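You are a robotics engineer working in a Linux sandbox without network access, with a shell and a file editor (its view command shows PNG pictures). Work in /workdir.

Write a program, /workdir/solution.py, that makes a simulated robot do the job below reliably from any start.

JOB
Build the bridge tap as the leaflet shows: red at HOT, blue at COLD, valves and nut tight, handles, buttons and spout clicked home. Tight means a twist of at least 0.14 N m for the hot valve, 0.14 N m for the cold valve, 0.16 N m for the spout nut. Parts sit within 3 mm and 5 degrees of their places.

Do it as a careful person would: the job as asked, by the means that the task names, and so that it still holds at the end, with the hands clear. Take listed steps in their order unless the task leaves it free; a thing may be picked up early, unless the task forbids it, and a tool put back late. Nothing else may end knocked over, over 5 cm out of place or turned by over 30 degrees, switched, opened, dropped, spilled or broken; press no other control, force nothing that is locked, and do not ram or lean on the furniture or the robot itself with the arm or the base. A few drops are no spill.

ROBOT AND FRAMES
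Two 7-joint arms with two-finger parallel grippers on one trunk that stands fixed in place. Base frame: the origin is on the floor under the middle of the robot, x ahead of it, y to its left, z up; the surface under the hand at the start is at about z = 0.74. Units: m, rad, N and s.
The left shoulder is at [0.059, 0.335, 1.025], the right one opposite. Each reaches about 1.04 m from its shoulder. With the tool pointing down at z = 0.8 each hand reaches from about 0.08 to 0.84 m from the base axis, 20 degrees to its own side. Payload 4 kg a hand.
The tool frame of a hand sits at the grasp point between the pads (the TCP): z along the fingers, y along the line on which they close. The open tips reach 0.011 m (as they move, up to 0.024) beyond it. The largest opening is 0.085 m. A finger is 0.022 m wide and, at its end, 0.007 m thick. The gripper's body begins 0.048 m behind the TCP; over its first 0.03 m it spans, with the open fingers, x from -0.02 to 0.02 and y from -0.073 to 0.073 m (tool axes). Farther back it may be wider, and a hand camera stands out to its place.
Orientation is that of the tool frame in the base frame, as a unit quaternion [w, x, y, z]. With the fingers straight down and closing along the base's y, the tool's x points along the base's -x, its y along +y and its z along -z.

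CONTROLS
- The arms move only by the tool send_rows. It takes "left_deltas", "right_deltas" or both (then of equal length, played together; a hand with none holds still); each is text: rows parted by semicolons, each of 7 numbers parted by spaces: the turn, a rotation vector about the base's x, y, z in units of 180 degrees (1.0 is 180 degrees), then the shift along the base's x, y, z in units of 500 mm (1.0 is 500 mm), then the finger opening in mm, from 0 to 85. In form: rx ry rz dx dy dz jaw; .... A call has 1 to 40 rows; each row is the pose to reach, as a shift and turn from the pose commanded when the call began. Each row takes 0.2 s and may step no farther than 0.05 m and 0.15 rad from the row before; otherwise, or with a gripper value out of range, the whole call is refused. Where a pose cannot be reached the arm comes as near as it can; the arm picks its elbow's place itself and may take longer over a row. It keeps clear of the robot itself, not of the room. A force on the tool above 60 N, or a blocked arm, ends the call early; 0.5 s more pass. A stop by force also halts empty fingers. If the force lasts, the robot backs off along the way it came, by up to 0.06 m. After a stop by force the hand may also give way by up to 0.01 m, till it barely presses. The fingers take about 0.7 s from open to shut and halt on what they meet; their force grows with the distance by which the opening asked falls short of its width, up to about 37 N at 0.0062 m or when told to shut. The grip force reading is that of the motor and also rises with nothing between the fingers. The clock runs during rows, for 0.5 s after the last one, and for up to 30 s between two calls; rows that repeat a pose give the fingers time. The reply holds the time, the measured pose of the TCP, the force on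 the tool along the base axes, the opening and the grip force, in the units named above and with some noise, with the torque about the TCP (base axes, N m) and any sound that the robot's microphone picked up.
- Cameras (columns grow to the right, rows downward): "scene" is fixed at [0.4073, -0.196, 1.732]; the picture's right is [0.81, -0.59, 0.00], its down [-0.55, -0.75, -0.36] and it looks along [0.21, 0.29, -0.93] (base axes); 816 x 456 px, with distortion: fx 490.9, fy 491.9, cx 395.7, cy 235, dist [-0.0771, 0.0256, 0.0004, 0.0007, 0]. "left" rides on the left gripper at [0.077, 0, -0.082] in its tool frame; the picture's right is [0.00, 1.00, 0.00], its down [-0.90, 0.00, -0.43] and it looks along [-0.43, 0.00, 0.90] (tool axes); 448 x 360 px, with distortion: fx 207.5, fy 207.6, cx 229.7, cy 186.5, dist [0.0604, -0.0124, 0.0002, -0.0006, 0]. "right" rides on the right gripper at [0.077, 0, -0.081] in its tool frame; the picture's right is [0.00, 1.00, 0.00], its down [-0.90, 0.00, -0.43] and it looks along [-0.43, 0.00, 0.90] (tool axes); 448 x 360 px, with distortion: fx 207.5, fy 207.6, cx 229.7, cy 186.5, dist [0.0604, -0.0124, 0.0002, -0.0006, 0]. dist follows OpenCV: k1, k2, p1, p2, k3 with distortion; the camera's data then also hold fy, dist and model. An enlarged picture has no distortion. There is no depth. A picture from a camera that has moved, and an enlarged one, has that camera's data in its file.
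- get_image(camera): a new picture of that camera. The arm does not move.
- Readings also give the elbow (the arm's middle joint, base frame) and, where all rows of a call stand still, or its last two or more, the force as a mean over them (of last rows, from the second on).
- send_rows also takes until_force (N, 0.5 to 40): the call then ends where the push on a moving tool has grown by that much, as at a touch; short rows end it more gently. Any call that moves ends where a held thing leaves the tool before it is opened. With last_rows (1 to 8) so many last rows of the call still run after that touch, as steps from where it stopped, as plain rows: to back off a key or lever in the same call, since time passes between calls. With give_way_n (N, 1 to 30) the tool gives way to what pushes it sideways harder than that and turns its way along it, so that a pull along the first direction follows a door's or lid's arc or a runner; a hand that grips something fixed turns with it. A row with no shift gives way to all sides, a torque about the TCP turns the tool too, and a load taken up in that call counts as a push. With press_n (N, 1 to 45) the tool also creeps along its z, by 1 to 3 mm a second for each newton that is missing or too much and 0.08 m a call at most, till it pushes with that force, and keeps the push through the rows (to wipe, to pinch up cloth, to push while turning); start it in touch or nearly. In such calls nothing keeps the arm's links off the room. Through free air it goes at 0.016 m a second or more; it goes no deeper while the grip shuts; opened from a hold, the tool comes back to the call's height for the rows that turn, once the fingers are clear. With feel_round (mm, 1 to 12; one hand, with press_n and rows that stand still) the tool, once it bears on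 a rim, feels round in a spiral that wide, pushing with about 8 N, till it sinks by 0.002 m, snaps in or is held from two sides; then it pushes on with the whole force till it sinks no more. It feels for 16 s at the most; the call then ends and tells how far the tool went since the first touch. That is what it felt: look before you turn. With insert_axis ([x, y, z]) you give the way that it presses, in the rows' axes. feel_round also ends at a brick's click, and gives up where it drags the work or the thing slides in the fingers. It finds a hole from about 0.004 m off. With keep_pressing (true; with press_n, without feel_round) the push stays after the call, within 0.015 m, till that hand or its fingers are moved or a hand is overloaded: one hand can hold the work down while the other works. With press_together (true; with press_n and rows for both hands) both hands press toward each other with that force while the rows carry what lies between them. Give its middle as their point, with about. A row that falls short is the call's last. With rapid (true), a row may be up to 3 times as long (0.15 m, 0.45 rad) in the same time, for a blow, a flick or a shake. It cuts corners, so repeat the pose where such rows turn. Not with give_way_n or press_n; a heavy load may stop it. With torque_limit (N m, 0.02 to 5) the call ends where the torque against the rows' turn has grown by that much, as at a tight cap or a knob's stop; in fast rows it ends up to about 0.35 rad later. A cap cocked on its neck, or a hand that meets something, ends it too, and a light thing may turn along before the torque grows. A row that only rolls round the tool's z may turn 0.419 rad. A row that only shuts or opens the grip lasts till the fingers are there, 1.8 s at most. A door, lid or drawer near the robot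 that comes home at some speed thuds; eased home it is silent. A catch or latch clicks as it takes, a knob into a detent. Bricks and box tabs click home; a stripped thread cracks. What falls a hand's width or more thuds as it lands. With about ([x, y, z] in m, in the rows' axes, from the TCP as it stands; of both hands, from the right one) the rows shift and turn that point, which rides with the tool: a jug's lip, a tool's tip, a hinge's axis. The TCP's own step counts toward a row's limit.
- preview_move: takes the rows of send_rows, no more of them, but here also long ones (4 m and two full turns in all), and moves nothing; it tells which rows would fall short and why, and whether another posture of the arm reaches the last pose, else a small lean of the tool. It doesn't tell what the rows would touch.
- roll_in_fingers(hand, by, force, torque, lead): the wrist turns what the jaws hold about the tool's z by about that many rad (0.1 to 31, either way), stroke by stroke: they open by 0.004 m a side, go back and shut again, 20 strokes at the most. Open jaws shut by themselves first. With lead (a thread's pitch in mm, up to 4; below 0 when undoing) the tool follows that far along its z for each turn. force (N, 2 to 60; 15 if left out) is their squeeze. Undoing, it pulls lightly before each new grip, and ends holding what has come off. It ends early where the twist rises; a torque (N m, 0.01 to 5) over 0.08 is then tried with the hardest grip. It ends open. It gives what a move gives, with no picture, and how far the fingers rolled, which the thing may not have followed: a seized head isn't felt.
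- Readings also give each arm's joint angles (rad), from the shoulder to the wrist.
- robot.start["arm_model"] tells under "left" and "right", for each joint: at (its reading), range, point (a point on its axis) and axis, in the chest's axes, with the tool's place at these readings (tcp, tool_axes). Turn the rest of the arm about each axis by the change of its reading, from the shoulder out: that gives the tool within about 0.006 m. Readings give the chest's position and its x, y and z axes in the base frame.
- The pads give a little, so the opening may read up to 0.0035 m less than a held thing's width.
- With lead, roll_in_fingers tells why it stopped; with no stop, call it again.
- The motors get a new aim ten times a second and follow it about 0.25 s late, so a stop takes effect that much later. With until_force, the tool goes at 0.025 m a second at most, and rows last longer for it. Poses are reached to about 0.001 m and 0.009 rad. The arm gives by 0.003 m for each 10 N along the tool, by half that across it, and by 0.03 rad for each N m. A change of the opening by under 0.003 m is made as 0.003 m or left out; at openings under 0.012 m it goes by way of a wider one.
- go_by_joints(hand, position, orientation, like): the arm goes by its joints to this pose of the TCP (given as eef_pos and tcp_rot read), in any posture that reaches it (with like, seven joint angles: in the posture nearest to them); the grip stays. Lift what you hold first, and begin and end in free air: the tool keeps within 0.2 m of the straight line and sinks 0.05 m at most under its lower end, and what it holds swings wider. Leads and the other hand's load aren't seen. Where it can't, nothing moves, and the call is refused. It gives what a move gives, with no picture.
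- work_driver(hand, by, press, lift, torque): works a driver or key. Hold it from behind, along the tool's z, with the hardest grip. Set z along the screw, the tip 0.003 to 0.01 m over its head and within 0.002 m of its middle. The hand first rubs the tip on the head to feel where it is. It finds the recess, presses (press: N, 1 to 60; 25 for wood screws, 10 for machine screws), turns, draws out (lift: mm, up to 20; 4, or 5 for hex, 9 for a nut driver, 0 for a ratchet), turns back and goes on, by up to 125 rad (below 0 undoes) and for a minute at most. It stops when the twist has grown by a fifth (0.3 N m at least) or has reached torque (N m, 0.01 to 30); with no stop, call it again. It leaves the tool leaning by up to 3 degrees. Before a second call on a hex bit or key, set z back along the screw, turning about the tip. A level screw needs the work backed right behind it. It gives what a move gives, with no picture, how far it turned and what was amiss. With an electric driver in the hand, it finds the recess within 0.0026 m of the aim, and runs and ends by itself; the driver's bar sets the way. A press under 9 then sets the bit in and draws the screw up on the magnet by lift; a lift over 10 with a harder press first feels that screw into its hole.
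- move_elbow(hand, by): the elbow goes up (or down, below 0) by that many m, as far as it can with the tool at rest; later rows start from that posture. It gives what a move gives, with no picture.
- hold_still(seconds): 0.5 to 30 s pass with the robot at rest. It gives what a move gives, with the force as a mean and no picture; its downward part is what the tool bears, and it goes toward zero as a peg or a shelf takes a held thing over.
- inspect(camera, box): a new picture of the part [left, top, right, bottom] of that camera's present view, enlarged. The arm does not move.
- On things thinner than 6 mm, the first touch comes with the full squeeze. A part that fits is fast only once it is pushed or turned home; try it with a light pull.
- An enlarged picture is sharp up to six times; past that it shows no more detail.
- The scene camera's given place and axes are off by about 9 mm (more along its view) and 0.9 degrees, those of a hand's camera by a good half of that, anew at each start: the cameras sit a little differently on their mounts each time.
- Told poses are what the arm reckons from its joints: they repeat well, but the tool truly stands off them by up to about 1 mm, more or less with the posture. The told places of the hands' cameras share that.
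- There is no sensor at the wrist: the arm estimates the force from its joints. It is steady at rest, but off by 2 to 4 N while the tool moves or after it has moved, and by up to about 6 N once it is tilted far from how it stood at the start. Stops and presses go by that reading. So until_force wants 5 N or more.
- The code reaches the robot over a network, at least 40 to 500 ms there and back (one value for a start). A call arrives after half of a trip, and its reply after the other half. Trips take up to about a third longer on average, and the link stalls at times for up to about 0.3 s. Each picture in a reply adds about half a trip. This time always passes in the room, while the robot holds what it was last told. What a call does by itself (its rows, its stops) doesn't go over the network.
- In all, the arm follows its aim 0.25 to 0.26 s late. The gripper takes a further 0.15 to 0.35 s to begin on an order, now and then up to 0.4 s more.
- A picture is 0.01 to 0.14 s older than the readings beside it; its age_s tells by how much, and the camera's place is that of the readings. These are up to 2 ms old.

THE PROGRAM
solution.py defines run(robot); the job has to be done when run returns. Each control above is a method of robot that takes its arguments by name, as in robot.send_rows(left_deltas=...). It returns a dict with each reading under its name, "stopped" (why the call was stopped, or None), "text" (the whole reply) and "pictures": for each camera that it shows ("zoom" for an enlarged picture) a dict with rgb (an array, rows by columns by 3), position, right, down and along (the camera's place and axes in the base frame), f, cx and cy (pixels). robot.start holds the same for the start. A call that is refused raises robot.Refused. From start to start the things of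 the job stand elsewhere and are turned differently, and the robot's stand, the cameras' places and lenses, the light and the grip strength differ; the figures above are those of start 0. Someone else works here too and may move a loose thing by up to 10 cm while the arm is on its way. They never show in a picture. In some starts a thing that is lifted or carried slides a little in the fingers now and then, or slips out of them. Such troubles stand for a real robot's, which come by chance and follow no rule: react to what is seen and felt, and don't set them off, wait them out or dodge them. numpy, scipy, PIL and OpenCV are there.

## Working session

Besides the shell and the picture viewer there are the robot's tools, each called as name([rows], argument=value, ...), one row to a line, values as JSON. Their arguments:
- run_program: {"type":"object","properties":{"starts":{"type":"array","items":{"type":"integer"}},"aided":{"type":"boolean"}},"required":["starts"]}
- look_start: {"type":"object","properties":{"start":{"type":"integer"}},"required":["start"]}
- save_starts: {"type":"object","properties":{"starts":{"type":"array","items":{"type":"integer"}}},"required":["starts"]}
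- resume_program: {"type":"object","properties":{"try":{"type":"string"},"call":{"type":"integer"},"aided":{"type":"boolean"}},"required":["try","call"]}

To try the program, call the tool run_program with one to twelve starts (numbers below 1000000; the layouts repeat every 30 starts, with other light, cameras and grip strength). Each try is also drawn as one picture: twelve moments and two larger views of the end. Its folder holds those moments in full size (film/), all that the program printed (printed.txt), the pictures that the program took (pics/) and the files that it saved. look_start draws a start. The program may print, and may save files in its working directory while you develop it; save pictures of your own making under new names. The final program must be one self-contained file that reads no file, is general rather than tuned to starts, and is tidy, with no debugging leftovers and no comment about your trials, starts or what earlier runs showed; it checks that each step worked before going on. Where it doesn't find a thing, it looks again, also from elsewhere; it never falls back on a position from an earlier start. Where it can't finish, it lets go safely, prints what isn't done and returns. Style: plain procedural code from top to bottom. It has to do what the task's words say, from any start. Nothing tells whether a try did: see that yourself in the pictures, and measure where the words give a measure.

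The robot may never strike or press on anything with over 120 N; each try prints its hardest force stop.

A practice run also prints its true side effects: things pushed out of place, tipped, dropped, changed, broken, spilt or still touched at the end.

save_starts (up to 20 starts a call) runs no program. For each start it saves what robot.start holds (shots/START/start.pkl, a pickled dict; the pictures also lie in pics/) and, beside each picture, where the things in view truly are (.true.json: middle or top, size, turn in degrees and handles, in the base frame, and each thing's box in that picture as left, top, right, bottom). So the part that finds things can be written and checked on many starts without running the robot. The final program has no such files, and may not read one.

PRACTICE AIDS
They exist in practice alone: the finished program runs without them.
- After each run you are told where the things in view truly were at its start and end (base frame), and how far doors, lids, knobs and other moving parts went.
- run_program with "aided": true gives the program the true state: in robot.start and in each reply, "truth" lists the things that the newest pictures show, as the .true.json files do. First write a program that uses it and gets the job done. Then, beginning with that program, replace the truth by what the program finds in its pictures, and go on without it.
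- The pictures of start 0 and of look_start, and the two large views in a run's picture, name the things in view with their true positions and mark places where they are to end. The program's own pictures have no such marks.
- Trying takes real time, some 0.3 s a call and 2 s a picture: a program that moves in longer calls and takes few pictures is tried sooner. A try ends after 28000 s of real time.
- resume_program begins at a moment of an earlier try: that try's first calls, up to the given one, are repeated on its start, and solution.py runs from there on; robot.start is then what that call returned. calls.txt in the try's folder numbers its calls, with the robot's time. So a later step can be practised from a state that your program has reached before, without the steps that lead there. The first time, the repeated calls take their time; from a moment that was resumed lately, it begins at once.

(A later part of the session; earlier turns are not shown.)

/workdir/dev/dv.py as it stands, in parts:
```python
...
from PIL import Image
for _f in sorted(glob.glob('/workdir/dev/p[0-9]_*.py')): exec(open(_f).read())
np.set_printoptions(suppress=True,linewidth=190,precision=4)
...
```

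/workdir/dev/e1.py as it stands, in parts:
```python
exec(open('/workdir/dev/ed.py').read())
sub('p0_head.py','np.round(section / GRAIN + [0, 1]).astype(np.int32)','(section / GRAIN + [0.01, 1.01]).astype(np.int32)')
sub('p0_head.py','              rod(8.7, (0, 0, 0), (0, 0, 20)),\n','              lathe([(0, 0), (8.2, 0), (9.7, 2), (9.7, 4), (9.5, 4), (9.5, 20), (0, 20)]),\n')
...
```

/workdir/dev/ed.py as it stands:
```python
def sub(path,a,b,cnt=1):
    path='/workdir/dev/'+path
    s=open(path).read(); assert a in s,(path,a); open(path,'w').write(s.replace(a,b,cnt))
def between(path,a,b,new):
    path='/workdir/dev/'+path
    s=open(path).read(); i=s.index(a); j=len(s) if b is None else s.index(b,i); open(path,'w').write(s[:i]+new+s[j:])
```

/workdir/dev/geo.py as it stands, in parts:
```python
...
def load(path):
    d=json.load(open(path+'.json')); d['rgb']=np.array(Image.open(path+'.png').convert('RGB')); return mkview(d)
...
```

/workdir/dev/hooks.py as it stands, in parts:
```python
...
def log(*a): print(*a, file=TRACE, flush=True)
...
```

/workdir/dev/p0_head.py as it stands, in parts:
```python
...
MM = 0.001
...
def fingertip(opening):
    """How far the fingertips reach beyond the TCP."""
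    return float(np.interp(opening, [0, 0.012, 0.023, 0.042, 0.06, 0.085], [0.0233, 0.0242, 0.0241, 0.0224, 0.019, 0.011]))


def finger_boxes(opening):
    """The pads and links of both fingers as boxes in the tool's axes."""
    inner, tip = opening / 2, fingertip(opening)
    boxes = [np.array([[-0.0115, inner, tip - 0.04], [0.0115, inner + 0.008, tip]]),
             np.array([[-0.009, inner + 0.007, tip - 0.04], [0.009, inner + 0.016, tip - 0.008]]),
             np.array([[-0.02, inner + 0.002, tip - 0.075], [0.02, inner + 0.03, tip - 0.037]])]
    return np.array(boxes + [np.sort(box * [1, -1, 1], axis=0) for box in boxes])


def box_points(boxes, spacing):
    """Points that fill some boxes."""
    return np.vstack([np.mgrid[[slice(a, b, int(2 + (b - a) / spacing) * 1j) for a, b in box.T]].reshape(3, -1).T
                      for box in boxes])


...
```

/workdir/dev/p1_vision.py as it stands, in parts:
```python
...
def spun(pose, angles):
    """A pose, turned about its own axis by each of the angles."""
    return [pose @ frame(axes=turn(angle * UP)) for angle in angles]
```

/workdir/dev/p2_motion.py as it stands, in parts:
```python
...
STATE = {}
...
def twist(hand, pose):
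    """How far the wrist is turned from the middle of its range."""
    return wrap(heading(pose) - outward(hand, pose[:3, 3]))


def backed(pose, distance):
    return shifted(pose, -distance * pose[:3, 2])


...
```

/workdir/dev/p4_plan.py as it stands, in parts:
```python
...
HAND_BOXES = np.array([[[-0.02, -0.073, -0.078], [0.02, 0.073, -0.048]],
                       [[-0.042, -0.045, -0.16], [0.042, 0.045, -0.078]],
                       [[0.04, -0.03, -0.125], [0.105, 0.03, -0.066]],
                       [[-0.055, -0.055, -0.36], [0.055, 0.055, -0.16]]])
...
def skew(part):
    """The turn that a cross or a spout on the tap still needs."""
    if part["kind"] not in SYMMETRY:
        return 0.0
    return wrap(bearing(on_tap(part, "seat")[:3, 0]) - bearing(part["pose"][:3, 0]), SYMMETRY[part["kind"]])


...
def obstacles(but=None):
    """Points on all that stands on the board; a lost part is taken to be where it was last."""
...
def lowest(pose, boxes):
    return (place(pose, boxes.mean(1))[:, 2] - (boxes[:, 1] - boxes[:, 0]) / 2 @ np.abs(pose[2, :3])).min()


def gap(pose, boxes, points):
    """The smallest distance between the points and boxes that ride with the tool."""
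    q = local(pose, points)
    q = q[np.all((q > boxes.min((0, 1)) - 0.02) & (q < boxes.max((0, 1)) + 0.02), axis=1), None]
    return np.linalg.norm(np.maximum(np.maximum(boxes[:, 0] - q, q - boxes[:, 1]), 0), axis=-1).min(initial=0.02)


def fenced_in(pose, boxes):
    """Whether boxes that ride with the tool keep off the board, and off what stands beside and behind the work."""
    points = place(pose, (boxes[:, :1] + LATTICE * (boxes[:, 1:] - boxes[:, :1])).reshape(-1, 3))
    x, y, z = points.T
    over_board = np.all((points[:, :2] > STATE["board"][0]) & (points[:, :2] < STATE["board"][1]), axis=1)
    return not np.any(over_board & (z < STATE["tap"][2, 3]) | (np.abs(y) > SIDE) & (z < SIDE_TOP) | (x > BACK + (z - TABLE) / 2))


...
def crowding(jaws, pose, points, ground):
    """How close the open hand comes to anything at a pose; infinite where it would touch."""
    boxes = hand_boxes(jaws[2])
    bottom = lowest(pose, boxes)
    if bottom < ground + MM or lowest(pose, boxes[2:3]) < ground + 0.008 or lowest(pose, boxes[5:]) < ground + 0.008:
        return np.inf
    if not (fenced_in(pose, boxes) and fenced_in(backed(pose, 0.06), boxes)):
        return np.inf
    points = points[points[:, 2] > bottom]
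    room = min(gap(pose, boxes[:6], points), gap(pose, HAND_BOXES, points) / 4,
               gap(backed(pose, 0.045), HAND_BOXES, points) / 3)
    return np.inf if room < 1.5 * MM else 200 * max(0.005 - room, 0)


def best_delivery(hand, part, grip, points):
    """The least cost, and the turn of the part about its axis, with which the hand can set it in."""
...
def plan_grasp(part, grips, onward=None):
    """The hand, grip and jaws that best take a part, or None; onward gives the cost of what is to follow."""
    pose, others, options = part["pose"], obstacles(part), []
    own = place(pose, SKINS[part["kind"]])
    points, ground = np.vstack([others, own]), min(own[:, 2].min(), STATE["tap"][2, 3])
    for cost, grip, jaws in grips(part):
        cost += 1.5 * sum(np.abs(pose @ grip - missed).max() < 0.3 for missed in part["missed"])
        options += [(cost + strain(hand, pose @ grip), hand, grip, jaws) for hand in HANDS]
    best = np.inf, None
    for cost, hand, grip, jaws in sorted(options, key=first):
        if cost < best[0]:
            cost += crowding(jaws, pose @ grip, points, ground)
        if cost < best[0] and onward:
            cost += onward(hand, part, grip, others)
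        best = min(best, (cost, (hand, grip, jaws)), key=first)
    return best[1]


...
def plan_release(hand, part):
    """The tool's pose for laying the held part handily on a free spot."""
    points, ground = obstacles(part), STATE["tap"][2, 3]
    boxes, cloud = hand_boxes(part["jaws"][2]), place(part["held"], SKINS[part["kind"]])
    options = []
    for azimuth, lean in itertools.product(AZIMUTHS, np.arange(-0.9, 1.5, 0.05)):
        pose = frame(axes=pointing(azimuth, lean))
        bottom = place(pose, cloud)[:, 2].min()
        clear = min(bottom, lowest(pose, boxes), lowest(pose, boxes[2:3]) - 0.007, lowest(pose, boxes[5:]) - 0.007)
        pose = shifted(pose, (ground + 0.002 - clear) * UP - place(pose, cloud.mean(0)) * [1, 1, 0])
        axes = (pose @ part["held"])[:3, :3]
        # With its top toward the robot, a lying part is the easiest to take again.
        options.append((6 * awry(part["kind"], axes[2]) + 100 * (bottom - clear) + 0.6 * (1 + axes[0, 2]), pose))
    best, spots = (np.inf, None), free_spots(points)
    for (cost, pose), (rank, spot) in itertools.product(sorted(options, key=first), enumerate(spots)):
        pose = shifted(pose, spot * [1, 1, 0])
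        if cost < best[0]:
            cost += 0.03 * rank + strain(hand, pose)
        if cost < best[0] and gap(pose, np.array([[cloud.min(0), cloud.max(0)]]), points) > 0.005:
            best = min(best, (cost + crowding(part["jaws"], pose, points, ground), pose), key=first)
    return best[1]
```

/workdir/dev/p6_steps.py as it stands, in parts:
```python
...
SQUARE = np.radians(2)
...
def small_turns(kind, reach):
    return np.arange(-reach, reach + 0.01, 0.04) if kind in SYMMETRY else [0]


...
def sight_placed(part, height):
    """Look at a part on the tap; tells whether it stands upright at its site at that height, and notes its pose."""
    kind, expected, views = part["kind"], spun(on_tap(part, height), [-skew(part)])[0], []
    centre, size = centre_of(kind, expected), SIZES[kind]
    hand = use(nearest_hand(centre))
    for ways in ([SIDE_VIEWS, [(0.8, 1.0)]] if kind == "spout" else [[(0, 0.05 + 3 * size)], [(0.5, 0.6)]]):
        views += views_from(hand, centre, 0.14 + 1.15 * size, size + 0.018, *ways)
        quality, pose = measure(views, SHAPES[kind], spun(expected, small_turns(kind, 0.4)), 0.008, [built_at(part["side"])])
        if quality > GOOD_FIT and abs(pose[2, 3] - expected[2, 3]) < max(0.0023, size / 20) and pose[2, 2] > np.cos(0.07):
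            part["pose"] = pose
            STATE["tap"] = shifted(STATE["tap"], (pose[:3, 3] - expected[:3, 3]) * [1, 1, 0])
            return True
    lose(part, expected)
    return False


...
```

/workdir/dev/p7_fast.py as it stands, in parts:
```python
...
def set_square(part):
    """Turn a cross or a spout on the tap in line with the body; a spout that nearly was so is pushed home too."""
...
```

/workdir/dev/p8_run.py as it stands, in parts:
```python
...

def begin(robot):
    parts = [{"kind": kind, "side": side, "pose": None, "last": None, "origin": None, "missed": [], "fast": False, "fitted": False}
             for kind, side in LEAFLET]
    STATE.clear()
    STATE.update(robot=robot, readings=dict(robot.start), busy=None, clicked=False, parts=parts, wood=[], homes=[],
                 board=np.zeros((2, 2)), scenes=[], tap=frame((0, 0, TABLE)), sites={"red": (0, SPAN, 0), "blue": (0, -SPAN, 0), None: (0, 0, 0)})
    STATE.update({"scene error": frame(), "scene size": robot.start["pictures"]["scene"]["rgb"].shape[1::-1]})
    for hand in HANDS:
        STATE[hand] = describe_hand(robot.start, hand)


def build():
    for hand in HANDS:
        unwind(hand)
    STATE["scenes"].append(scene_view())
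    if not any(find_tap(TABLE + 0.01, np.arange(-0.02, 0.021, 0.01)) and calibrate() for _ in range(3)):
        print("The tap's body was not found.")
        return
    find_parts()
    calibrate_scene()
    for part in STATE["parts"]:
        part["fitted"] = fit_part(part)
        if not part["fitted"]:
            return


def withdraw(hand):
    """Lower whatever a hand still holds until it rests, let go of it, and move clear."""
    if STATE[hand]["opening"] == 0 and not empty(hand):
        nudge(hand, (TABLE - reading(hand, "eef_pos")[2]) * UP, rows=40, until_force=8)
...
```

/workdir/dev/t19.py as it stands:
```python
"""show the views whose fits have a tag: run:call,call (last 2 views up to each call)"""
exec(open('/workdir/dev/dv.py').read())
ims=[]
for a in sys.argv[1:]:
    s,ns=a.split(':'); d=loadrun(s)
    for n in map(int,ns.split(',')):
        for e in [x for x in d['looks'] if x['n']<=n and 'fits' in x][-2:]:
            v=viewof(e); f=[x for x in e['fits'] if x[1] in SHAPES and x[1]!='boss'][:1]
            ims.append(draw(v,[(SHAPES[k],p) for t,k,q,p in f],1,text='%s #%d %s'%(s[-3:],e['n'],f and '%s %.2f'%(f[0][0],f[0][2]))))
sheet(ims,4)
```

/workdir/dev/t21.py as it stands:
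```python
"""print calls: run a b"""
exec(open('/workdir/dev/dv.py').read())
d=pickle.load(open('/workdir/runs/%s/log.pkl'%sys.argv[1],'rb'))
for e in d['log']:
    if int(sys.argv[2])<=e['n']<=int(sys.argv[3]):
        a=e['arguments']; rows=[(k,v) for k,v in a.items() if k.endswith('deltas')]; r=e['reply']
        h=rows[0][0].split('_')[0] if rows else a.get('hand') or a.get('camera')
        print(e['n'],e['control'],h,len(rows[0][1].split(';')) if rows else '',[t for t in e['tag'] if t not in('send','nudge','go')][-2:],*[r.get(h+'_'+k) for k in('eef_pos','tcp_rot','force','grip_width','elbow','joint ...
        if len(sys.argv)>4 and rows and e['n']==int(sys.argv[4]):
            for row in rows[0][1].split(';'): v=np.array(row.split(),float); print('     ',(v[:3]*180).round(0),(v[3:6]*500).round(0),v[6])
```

resume_program(try="029_start24", call=371, aided=true)

```text
start 24: the program ran to its end; ended at 769 s after 51 calls; force stops 0; side effects: none; picture: runs/037_start24/film.png
truly, at the start (base frame, m): valve shroud middle [0.595, 0.27, 0.763], turned -90.0 degrees; valve shroud middle [0.675, 0.27, 0.763], turned -90.0 degrees; bearing ring middle [0.755, 0.27, 0.755], turned -90.0 degrees; hot valve middle [0.66, 0.18, 0.783], turned -90.0 degrees; hot handle middle [0.595, -0.28, 0.764], turned -90.0 degrees; hot button middle [0.765, 0.18, 0.775], turned -90.0 degrees; cold valve middle [0.595, 0.18, 0.783], turned -90.0 degrees; cold handle middle [0.695, -0.28, 0.764], turned -70.0 degrees; cold button middle [0.715, 0.18, 0.775], turned -90.0 degrees; spout nut middle [0.57, -0.185, 0.759], turned -90.0 degrees; swivel spout middle [0.82, -0.073, 0.828], turned 180.0 degrees; tap body middle [0.665, 0.0, 0.792], turned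 -90.0 degrees; tap board middle [0.685, 0.0, 0.761], turned -90.0 degrees
truly, at the end (base frame, m): valve shroud middle [0.666, -0.076, 0.825], turned -121.0 degrees; valve shroud middle [0.665, 0.074, 0.825], turned -120.0 degrees; bearing ring middle [0.665, -0.001, 0.821], turned -120.0 degrees; hot handle middle [0.666, 0.075, 0.852], turned -90.0 degrees; hot button middle [0.666, 0.075, 0.867], turned -105.0 degrees; cold handle middle [0.666, -0.075, 0.852], turned -90.0 degrees; cold button middle [0.666, -0.075, 0.867], turned -135.0 degrees; spout nut middle [0.666, 0.0, 0.833], turned -74.0 degrees; swivel spout middle [0.611, 0.0, 0.889], turned -90.0 degrees
DROP row 8 width 0.0216 now 0.0
END #422 769s +++++++++++
```

resume_program(try="029_start24", call=371, aided=true)

```text
start 24: the program ran to its end; ended at 1108 s after 199 calls; force stops 0; side effects: none; picture: runs/038_start24/film.png
truly, at the start (base frame, m): valve shroud middle [0.595, 0.27, 0.763], turned -90.0 degrees; valve shroud middle [0.675, 0.27, 0.763], turned -90.0 degrees; bearing ring middle [0.755, 0.27, 0.755], turned -90.0 degrees; hot valve middle [0.66, 0.18, 0.783], turned -90.0 degrees; hot handle middle [0.595, -0.28, 0.764], turned -90.0 degrees; hot button middle [0.765, 0.18, 0.775], turned -90.0 degrees; cold valve middle [0.595, 0.18, 0.783], turned -90.0 degrees; cold handle middle [0.695, -0.28, 0.764], turned -70.0 degrees; cold button middle [0.715, 0.18, 0.775], turned -90.0 degrees; spout nut middle [0.57, -0.185, 0.759], turned -90.0 degrees; swivel spout middle [0.82, -0.073, 0.828], turned 180.0 degrees; tap body middle [0.665, 0.0, 0.792], turned -90.0 degrees; tap board middle [0.685, 0.0, 0.761], turned -90.0 degrees
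truly, at the end (base frame, m): valve shroud middle [0.665, -0.076, 0.825], turned -120.0 degrees; valve shroud middle [0.665, 0.075, 0.825], turned -124.0 degrees; bearing ring middle [0.665, -0.001, 0.821], turned -120.0 degrees; hot handle middle [0.665, 0.075, 0.851], turned -130.0 degrees; hot button middle [0.665, 0.075, 0.867], turned -145.0 degrees; cold handle middle [0.665, -0.075, 0.852], turned -90.0 degrees; cold button middle [0.665, -0.075, 0.867], turned -135.0 degrees; spout nut middle [0.665, 0.0, 0.833], turned -74.0 degrees; swivel spout middle [0.611, 0.0, 0.889], turned -90.0 degrees
DROP row 14 width 0.0212 now 0.0
END #570 1108s +++++++++++
```

resume_program(try="029_start24", call=371, aided=true)

```text
start 24: the program ran to its end; ended at 846 s after 81 calls; force stops 0; side effects: none; picture: runs/039_start24/film.png
truly, at the start (base frame, m): valve shroud middle [0.595, 0.27, 0.763], turned -90.0 degrees; valve shroud middle [0.675, 0.27, 0.763], turned -90.0 degrees; bearing ring middle [0.755, 0.27, 0.755], turned -90.0 degrees; hot valve middle [0.66, 0.18, 0.783], turned -90.0 degrees; hot handle middle [0.595, -0.28, 0.764], turned -90.0 degrees; hot button middle [0.765, 0.18, 0.775], turned -90.0 degrees; cold valve middle [0.595, 0.18, 0.783], turned -90.0 degrees; cold handle middle [0.695, -0.28, 0.764], turned -70.0 degrees; cold button middle [0.715, 0.18, 0.775], turned -90.0 degrees; spout nut middle [0.57, -0.185, 0.759], turned -90.0 degrees; swivel spout middle [0.82, -0.073, 0.828], turned 180.0 degrees; tap body middle [0.665, 0.0, 0.792], turned -90.0 degrees; tap board middle [0.685, 0.0, 0.761], turned -90.0 degrees
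truly, at the end (base frame, m): valve shroud middle [0.666, -0.076, 0.825], turned -121.0 degrees; valve shroud middle [0.665, 0.075, 0.825], turned -120.0 degrees; bearing ring middle [0.665, 0.0, 0.821], turned -120.0 degrees; hot handle middle [0.666, 0.075, 0.852], turned -90.0 degrees; hot button middle [0.666, 0.075, 0.867], turned -105.0 degrees; cold handle middle [0.666, -0.075, 0.852], turned -90.0 degrees; cold button middle [0.666, -0.075, 0.867], turned -135.0 degrees; spout nut middle [0.666, 0.0, 0.833], turned -74.0 degrees; swivel spout middle [0.611, 0.0, 0.889], turned -90.0 degrees
DROP row 2 width 0.0216 now 0.0
END #452 846s +++++++++++
```

```bash
cd /workdir; python3 dev/tr.py 036_start24,037_start24,038_start24,039_start24 10 2500; python3 - <<'E'
import pickle
L=pickle.load(open('/workdir/runs/038_start24/log.pkl','rb'))['log']; last=None
for e in L:
    for t in e['truth'] or []:
        if t['name']=='hot handle':
            k=(t['yaw'],t['centre'][2])
            if k!=last: print(e['n'],k); last=k
E
```

```text
t24 10 spout None: P(r l0.80 c0.72 t0.82 w-0.01) look#377.91T[.821 -.074 .828 t2] DROP LOST#382:bring b.72 FOUND#390 P- PINCH(l l0.98 c-0.83 t0.30 w-0.52) look#393.75T[.689 -.015 .778 t74] rel91 LOST#398:put_down b.70 b.70 FOUND#413 P(r l0.70 c-0.64 t0.91 w-0.26) look#415.84T[.611 -.261 .762 t92] held.79 site.81 p8(62.3) p15(62.3) p25(62.1) !#430 press, press heard: snap p35(61.0) placed.78
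t24 10 spout None: P(r l0.80 c0.72 t0.82 w-0.01) look#377.91T[.821 -.074 .828 t2] DROP LOST#382:bring b.69 b.78 FOUND#394 P(l l0.90 c-0.78 t0.66 w-0.13) look#396.81T[.854 .069 .76 t90] held.81 site.81 p8(63.3) p15(63.2) p25(63.0) !#413 press, press heard: snap p35(61.9) placed.76
t24 10 spout None: P(r l0.80 c0.72 t0.82 w-0.01) look#377.87T[.821 -.074 .828 t2] DROP LOST#382:bring b.70 b.68 FOUND#394 P- PINCH(l l1.14 c-0.90 t0.15 w-0.52) look#397.73T[.692 -.015 .778 t74] LOST#401:take b.72 FOUND#409 P- PINCH(l l1.13 c-0.89 t0.15 w-0.52) look#411.70T[.692 -.015 .778 t74] LOST#416:take b.72 FOUND#424 P- PINCH(l l1.13 c-0.89 t0.15 w-0.52) look#426.71T[.692 -.014 .778 t74] LOST#430:take b.71 b.76 FOUND#442 P- PINCH(l l1.15 c-0.90 t0.15 w-0.53) look#444.69T[.692 -.014 .778 t74] LOST#449:take b.75 FOUND#457 P- PINCH(l l1.13 c-0.89 t0.15 w-0.52) look#459.70T[.692 -.014 .778 t74] LOST#464:take b.77 FOUND#472 P- PINCH(l l1.13 c-0.89 t0.15 w-0.52) look#474.69T[.692 -.014 .778 t74] LOST#478:take b.73 FOUND#486 P- PINCH(l l1.13 c-0.89 t0.15 w-0.52) look#488.72T[.692 -.015 .778 t74] LOST#492:take b.74 FOUND#500 P- PINCH(l l1.14 c-0.89 t0.15 w-0.52) look#502.70T[.692 -.015 .778 t74] rel88 LOST#508:put_down b.59 b.75 FOUND#522 P- PINCH(l l0.99 c-0.84 t0.30 w-0.53) look#524.74T[.688 -.021 .778 t74] rel91 LOST#529:put_down b.67 b.70 FOUND#543 P(r l0.70 c-0.64 t0.92 w-0.45) look#545.77T[.6 -.251 .762 t92] held.76 site.84 p8(62.7) p15(62.6) p25(62.3) !#560 press, press heard: snap p35(61.1) placed.78
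t24 10 spout None: P(r l0.80 c0.72 t0.82 w-0.01) look#377.91T[.821 -.074 .828 t2] DROP LOST#382:bring b.53 b.41 no b.56 b.74 FOUND#402 P- PINCH(r l2.02 c0.90 t0.30 w0.39) look#404.89T[.856 -.138 .761 t99] rel90 LOST#409:put_down b.69 b.75 FOUND#423 P(r l0.80 c-0.72 t0.82 w-1.21) look#425.81T[.58 -.253 .762 t92] held.81 site.81 p8(62.4) p15(62.3) p25(62.2) !#443 press, press heard: snap p35(61.0) placed.73
375 (-90.0, 0.852)
386 (-92.0, 0.852)
514 (-130.0, 0.851)
```

```bash
cd /workdir; python3 - <<'E'
import pickle
L=pickle.load(open('/workdir/runs/038_start24/log.pkl','rb'))['log']; last={}
for e in L:
    for t in e['truth'] or []:
        if t['name'] in('hot handle','hot valve','hot button','tap body'):
            k=(t['yaw'],t['centre'],t['tilt'])
            if k!=last.get(t['name']): print(e['n'],t['name'],k); last[t['name']]=k
E
python3 dev/t21.py 038_start24 396 402 | cut -c1-150; python3 dev/t21.py 038_start24 501 512 | cut -c1-150; python3 dev/t19.py 038_start24:394,397,502,518
```

```text
375 hot handle (-90.0, [0.665, 0.075, 0.852], 0)
375 hot button (-105.0, [0.665, 0.075, 0.867], 0)
377 tap body (-90.0, [0.665, 0.0, 0.792], 0)
386 hot handle (-92.0, [0.665, 0.075, 0.852], 0)
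386 hot button (-107.0, [0.665, 0.075, 0.867], 0)
514 hot handle (-130.0, [0.665, 0.075, 0.851], 0)
514 hot button (-145.0, [0.665, 0.075, 0.867], 0)
396 send_rows left 15 ['approach', 'travel'] [0.7242, 0.033, 0.8448] [0.023, 0.888, -0.454, 0.07] [0.0, 0.3, -1.8] 0.03 [0.4269, 0.2268, 1.2032] [0.29
397 inspect left  ['look', 'look']  
398 send_rows left 4 ['close_on', 'go_exactly'] [0.7316, 0.0308, 0.8106] [0.024, 0.888, -0.453, 0.074] [1.9, 1.4, 3.3] 0.0296 [0.435, 0.224, 1.183] [0
399 send_rows left 2 ['close_on', 'go_exactly'] [0.732, 0.0304, 0.81] [0.024, 0.888, -0.454, 0.073] [6.1, 3.2, 6.0] 0.0296 [0.4359, 0.2239, 1.182] [0.
400 send_rows left 1 ['close_on', 'let_go'] [0.7319, 0.0304, 0.8099] [0.025, 0.888, -0.454, 0.072] [6.1, 3.2, 6.1] 0.0296 [0.4359, 0.2239, 1.182] [0.2
401 send_rows left 3 ['close_on', 'let_go'] [0.7224, 0.0312, 0.8364] [0.02, 0.887, -0.456, 0.072] [0.7, 0.6, 0.3] 0.03 [0.426, 0.2251, 1.2041] [0.293,
402 send_rows left 13 ['park', 'travel'] [0.4768, 0.418, 1.0054] [0.002, 0.988, -0.002, 0.151] [-0.2, -0.4, -0.8] 0.0852 [0.1078, 0.3642, 1.4411] [-0.
501 send_rows left 6 ['approach', 'travel'] [0.7247, 0.0321, 0.845] [0.024, 0.886, -0.458, 0.074] [-1.9, 0.3, -1.9] 0.0236 [0.4171, 0.207, 1.2121] [0.
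502 inspect left  ['look', 'look']  
503 send_rows left 4 ['close_on', 'go_exactly'] [0.7301, 0.0296, 0.8081] [0.025, 0.886, -0.458, 0.073] [0.4, 1.1, 2.4] 0.0236 [0.426, 0.2039, 1.19] [0
504 send_rows left 2 ['close_on', 'go_exactly'] [0.7303, 0.0296, 0.8081] [0.025, 0.885, -0.458, 0.075] [1.8, 2.3, 5.1] 0.0236 [0.425, 0.2041, 1.1909] 
505 send_rows left 2 ['close_on', 'go_exactly'] [0.7302, 0.0296, 0.808] [0.024, 0.885, -0.459, 0.072] [2.4, 2.8, 7.7] 0.0236 [0.426, 0.203, 1.189] [0.
506 send_rows left 1 ['take', 'close_on'] [0.7289, 0.0282, 0.808] [0.023, 0.886, -0.458, 0.073] [1.8, 2.9, 8.6] 0.0192 [0.4252, 0.2021, 1.1911] [0.351
507 send_rows left 4 ['lay_better', 'lift'] [0.7271, 0.0267, 0.839] [0.013, 0.886, -0.458, 0.074] [0.0, -0.3, -4.3] 0.0188 [0.4171, 0.1989, 1.2051] [0
508 send_rows left 21 ['put_down', 'travel'] [0.7098, 0.0358, 0.9653] [0.018, 0.885, -0.459, 0.075] [-0.7, 0.4, -1.4] 0.0 [0.3929, 0.2078, 1.2511] [0.
509 send_rows left 1 ['put_down', 'let_go'] [0.7094, 0.0356, 0.9648] [0.018, 0.885, -0.459, 0.074] [-1.0, 1.0, -0.6] 0.024 [0.3939, 0.2081, 1.25] [0.3
510 send_rows left 3 ['put_down', 'let_go'] [0.7054, 0.0395, 1.002] [0.017, 0.885, -0.459, 0.075] [-1.0, 0.6, -1.5] 0.024 [0.3921, 0.2071, 1.2521] [0.
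511 send_rows left 11 ['park', 'travel'] [0.4765, 0.4174, 1.0047] [0.0, 0.989, 0.0, 0.15] [-1.0, 1.3, -1.5] 0.0852 [0.113, 0.348, 1.4419] [-0.223, 0.1
512 go_by_joints left  ['scene_view', 'unwind'] [0.4764, 0.4176, 1.0047] [-0.001, 0.989, 0.0, 0.149] [0.0, 0.3, -1.0] 0.0852 [0.1091, 0.364, 1.441] [-
```

View /workdir/pics/a.png

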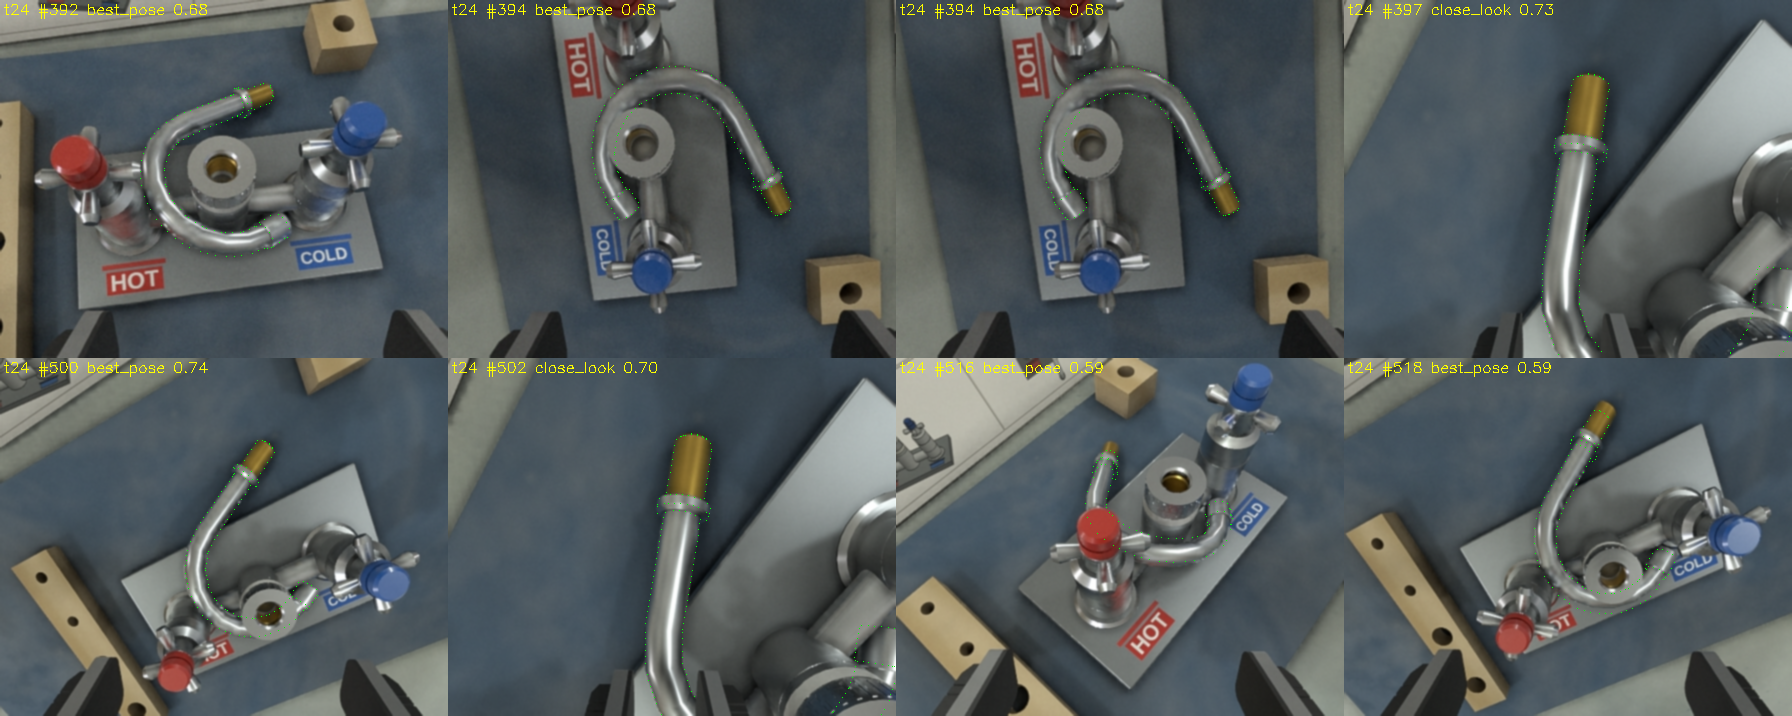

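```bash
cd /workdir; grep -n "boxes\[" dev/p[0-9]_*.py | cut -c1-170
cat > dev/t22.py <<'E'
"""normal plans for each part: t22.py run"""
exec(open('/workdir/dev/dv.py').read())
for run in sys.argv[1:]:
    out=[]
    for k in range(11):
        STATE.clear(); STATE.update(pickle.load(open('/workdir/runs/%s/state_%d.pkl'%(run,k),'rb'))); part=STATE['parts'][k]
        h,g,j=plan_grasp(part,proper_grips,delivery_cost); p=part['pose']@g
        c,s=best_delivery(h,part,g,obstacles(part))
        out.append('%s%.2f/%.2f/%d'%(h[0],np.arccos(min(-g[2,2],1)),twist(h,p),round(np.degrees(s))))
    print(run[-3:],*out)
E
python3 dev/t22.py 028_start126 028_start131 028_start136
python3 - <<'E'
import sys; sys.path.insert(0,'/workdir/dev')
from ed import *
between('p0_head.py','def finger_boxes(opening):','def box_points','''def finger_boxes(opening):
    """Both fingers as boxes in the tool's axes: their pads and the pads' backs first, then their links."""
    inner, tip = opening / 2, fingertip(opening)
    boxes = np.array([[[-0.0115, inner, tip - 0.04], [0.0115, inner + 0.008, tip]],
                      [[-0.009, inner + 0.007, tip - 0.04], [0.009, inner + 0.016, tip - 0.008]],
                      [[-0.02, inner + 0.002, tip - 0.075], [0.02, inner + 0.03, tip - 0.037]],
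                      [[-0.012, inner + 0.002, tip - 0.075], [0.012, min(inner + 0.039, 0.073), tip - 0.056]]])
    return np.array([np.sort(box * [1, side, 1], axis=0) for box in boxes for side in (1, -1)])


''')
sub('p4_plan.py','''    bottom = lowest(pose, boxes)
    if bottom < ground + MM or lowest(pose, boxes[2:3]) < ground + 0.008 or lowest(pose, boxes[5:]) < ground + 0.008:
        return np.inf
    if not (fenced_in(pose, boxes) and fenced_in(backed(pose, 0.06), boxes)):
        return np.inf
    points = points[points[:, 2] > bottom]
    room = min(gap(pose, boxes[:6], points), gap(pose, HAND_BOXES, points) / 4,
''','''    if footing(pose, boxes) < ground + MM or not (fenced_in(pose, boxes) and fenced_in(backed(pose, 0.06), boxes)):
        return np.inf
    points = points[points[:, 2] > lowest(pose, boxes)]
    room = min(gap(pose, finger_boxes(jaws[2]), points), gap(pose, HAND_BOXES, points) / 4,
''')
sub('p4_plan.py','''def gap(pose, boxes, points):''','''def footing(pose, boxes):
    """The highest ground that a hand's boxes clear; all but the pads and their backs need some room."""
    return min(lowest(pose, boxes), lowest(pose, boxes[4:]) - 0.007)


def gap(pose, boxes, points):''')
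sub('p4_plan.py','''        clear = min(bottom, lowest(pose, boxes), lowest(pose, boxes[2:3]) - 0.007, lowest(pose, boxes[5:]) - 0.007)
''','''        clear = min(bottom, footing(pose, boxes))
''')
sub('p4_plan.py','''        cost += 1.5 * sum(np.abs(pose @ grip - missed).max() < 0.3 for missed in part["missed"])
''','''        for missed in part["missed"]:
            apart = np.abs((pose @ grip - missed) * [1, 1, 1, 10]).max()
            cost += 1.5 * (apart < 0.3) + 1.5 * (apart < 0.06)
''')
sub('p6_steps.py','''spun(expected, small_turns(kind, 0.4)), 0.008''','''spun(expected, small_turns(kind, 0.8)), 0.008''')
sub('p8_run.py','''def begin(robot):''','''def true_up(part):
    """Look at a cross once more, and turn it back if later work has knocked it round; tells whether it is in line."""
    part["fitted"] = False
    for _ in range(3):
        if not sight_placed(part, "seat"):
            return False
        if abs(skew(part)) < 1.75 * SQUARE:
            return True
        set_square(part)
    return False


def begin(robot):''')
sub('p8_run.py','''        if not part["fitted"]:
            return

''','''        if not part["fitted"]:
            return
    for part in STATE["parts"]:
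        if part["kind"] == "handle":
            part["fitted"] = true_up(part)

''')
E
python3 dev/t22.py 028_start126 028_start131 028_start136;  grep -n "boxes\[" dev/p[0-9]_*.py | cut -c1-170
```

```text
dev/p1_vision.py:122:    crossings = (boxes[:, :, None] - eye) / (points - eye + 1e-9)
dev/p4_plan.py:100:    return (place(pose, boxes.mean(1))[:, 2] - (boxes[:, 1] - boxes[:, 0]) / 2 @ np.abs(pose[2, :3])).min()
dev/p4_plan.py:107:    return np.linalg.norm(np.maximum(np.maximum(boxes[:, 0] - q, q - boxes[:, 1]), 0), axis=-1).min(initial=0.02)
dev/p4_plan.py:112:    points = place(pose, (boxes[:, :1] + LATTICE * (boxes[:, 1:] - boxes[:, :1])).reshape(-1, 3))
dev/p4_plan.py:188:    if bottom < ground + MM or lowest(pose, boxes[2:3]) < ground + 0.008 or lowest(pose, boxes[5:]) < ground + 0.008:
dev/p4_plan.py:193:    room = min(gap(pose, boxes[:6], points), gap(pose, HAND_BOXES, points) / 4,
dev/p4_plan.py:313:        clear = min(bottom, lowest(pose, boxes), lowest(pose, boxes[2:3]) - 0.007, lowest(pose, boxes[5:]) - 0.007)
126 l0.00/-0.01/345 l0.12/0.02/345 l0.12/0.12/330 l0.00/0.11/330 l0.00/0.09/330 r0.00/-0.02/15 r0.00/0.03/0 r0.12/0.40/90 l0.12/0.50/315 l0.06/-0.04/345 r0.80/0.00/0
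131 l0.00/-0.01/345 l0.12/0.02/345 l0.12/0.12/330 l0.00/0.11/330 l0.00/0.09/330 r0.00/-0.02/15 r0.00/0.24/0 r0.12/0.39/90 l0.12/0.50/315 l0.06/-0.04/345 r0.80/0.00/0
136 l0.00/-0.02/345 l0.12/0.01/345 l0.12/0.11/330 l0.00/0.09/330 l0.00/0.08/330 r0.00/-0.02/15 r0.00/0.02/0 r0.12/0.41/90 l0.12/0.22/330 l0.06/-0.06/345 r0.80/0.00/0
126 l0.00/-0.01/345 l0.12/0.02/345 l0.12/0.12/330 l0.00/0.11/330 l0.00/0.09/330 r0.00/-0.02/15 r0.00/0.03/0 r0.12/0.40/90 l0.12/0.50/315 l0.06/-0.04/345 r0.80/0.00/0
131 l0.00/-0.01/345 l0.12/0.02/345 l0.12/0.12/330 l0.00/0.11/330 l0.00/0.09/330 r0.00/-0.02/15 r0.00/0.24/0 r0.12/0.39/90 l0.12/0.50/315 l0.06/-0.04/345 r0.80/0.00/0
136 l0.00/-0.02/345 l0.12/0.01/345 l0.12/0.11/330 l0.00/0.09/330 l0.00/0.08/330 r0.00/-0.02/15 r0.00/0.02/0 r0.12/0.41/90 l0.12/0.22/330 l0.06/-0.06/345 r0.80/0.00/0
dev/p1_vision.py:122:    crossings = (boxes[:, :, None] - eye) / (points - eye + 1e-9)
dev/p4_plan.py:100:    return (place(pose, boxes.mean(1))[:, 2] - (boxes[:, 1] - boxes[:, 0]) / 2 @ np.abs(pose[2, :3])).min()
dev/p4_plan.py:105:    return min(lowest(pose, boxes), lowest(pose, boxes[4:]) - 0.007)
dev/p4_plan.py:112:    return np.linalg.norm(np.maximum(np.maximum(boxes[:, 0] - q, q - boxes[:, 1]), 0), axis=-1).min(initial=0.02)
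dev/p4_plan.py:117:    points = place(pose, (boxes[:, :1] + LATTICE * (boxes[:, 1:] - boxes[:, :1])).reshape(-1, 3))
```

```bash
cd /workdir && wc -l dev/p*.py && cat dev/build.sh && cat dev/p8_run.py
```

```text
  165 dev/p0_head.py
  279 dev/p1_vision.py
  234 dev/p2_motion.py
   76 dev/p3_tap.py
  329 dev/p4_plan.py
  290 dev/p5_survey.py
  278 dev/p6_steps.py
   78 dev/p7_fast.py
   95 dev/p8_run.py
 1824 total
#!/bin/bash
# usage: build.sh [extra dev files...]
cd /workdir && cat dev/p[0-9]_*.py "$@" > solution.py && python3 -m py_compile solution.py && wc -l solution.py


# ---------------------------------------------------------------- the job

def at_site(part):
    """Whether a part stands upright on its own site, at least as low as it sinks by itself."""
    shift = part["pose"][:3, 3] - on_tap(part, "rest")[:3, 3]
    return np.linalg.norm(shift[:2]) < 0.004 and -0.01 < shift[2] < 0.003 and part["pose"][2, 2] > np.cos(0.07)


def fit_part(part):
    """Bring one part to its place and make it fast; tells whether that worked."""
    STATE["clicked"] = False
    STATE["scenes"].append(scene_view())
    for _ in range(12):
        if part["pose"] is None and not find_again(part):
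            return False
        if at_site(part):
            if make_fast(part):
                return True
        elif part["fast"]:
            return False
        else:
            bring(part)
    return False


def true_up(part):
    """Look at a cross once more, and turn it back if later work has knocked it round; tells whether it is in line."""
    part["fitted"] = False
    for _ in range(3):
        if not sight_placed(part, "seat"):
            return False
        if abs(skew(part)) < 1.75 * SQUARE:
            return True
        set_square(part)
    return False


def begin(robot):
    parts = [{"kind": kind, "side": side, "pose": None, "last": None, "origin": None, "missed": [], "fast": False, "fitted": False}
             for kind, side in LEAFLET]
    STATE.clear()
    STATE.update(robot=robot, readings=dict(robot.start), busy=None, clicked=False, parts=parts, wood=[], homes=[],
                 board=np.zeros((2, 2)), scenes=[], tap=frame((0, 0, TABLE)), sites={"red": (0, SPAN, 0), "blue": (0, -SPAN, 0), None: (0, 0, 0)})
    STATE.update({"scene error": frame(), "scene size": robot.start["pictures"]["scene"]["rgb"].shape[1::-1]})
    for hand in HANDS:
        STATE[hand] = describe_hand(robot.start, hand)


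def build():
    for hand in HANDS:
        unwind(hand)
    STATE["scenes"].append(scene_view())
    if not any(find_tap(TABLE + 0.01, np.arange(-0.02, 0.021, 0.01)) and calibrate() for _ in range(3)):
        print("The tap's body was not found.")
        return
    find_parts()
    calibrate_scene()
    for part in STATE["parts"]:
        part["fitted"] = fit_part(part)
        if not part["fitted"]:
            return
    for part in STATE["parts"]:
        if part["kind"] == "handle":
            part["fitted"] = true_up(part)


def withdraw(hand):
    """Lower whatever a hand still holds until it rests, let go of it, and move clear."""
    if STATE[hand]["opening"] == 0 and not empty(hand):
        nudge(hand, (TABLE - reading(hand, "eef_pos")[2]) * UP, rows=40, until_force=8)
        nudge(hand, opening=reading(hand, "grip_width") + 0.012)
        go(hand, backed(STATE[hand]["aim"], 0.05))
    park(hand)


def report():
    for part in STATE["parts"]:
        name = {"red": "hot ", "blue": "cold ", None: ""}[part["side"]] + part["kind"]
        if not part["fitted"]:
            print(f"Not done: the {name} is not fitted.")
        elif abs(skew(part)) > np.radians(5):
            print(f"Not done: the {name} has clicked home askew.")


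def run(robot):
    begin(robot)
    try:
        build()
    except robot.Refused as refusal:
        print("A move was refused:", refusal)
    for hand in HANDS:
        withdraw(hand)
    report()
```

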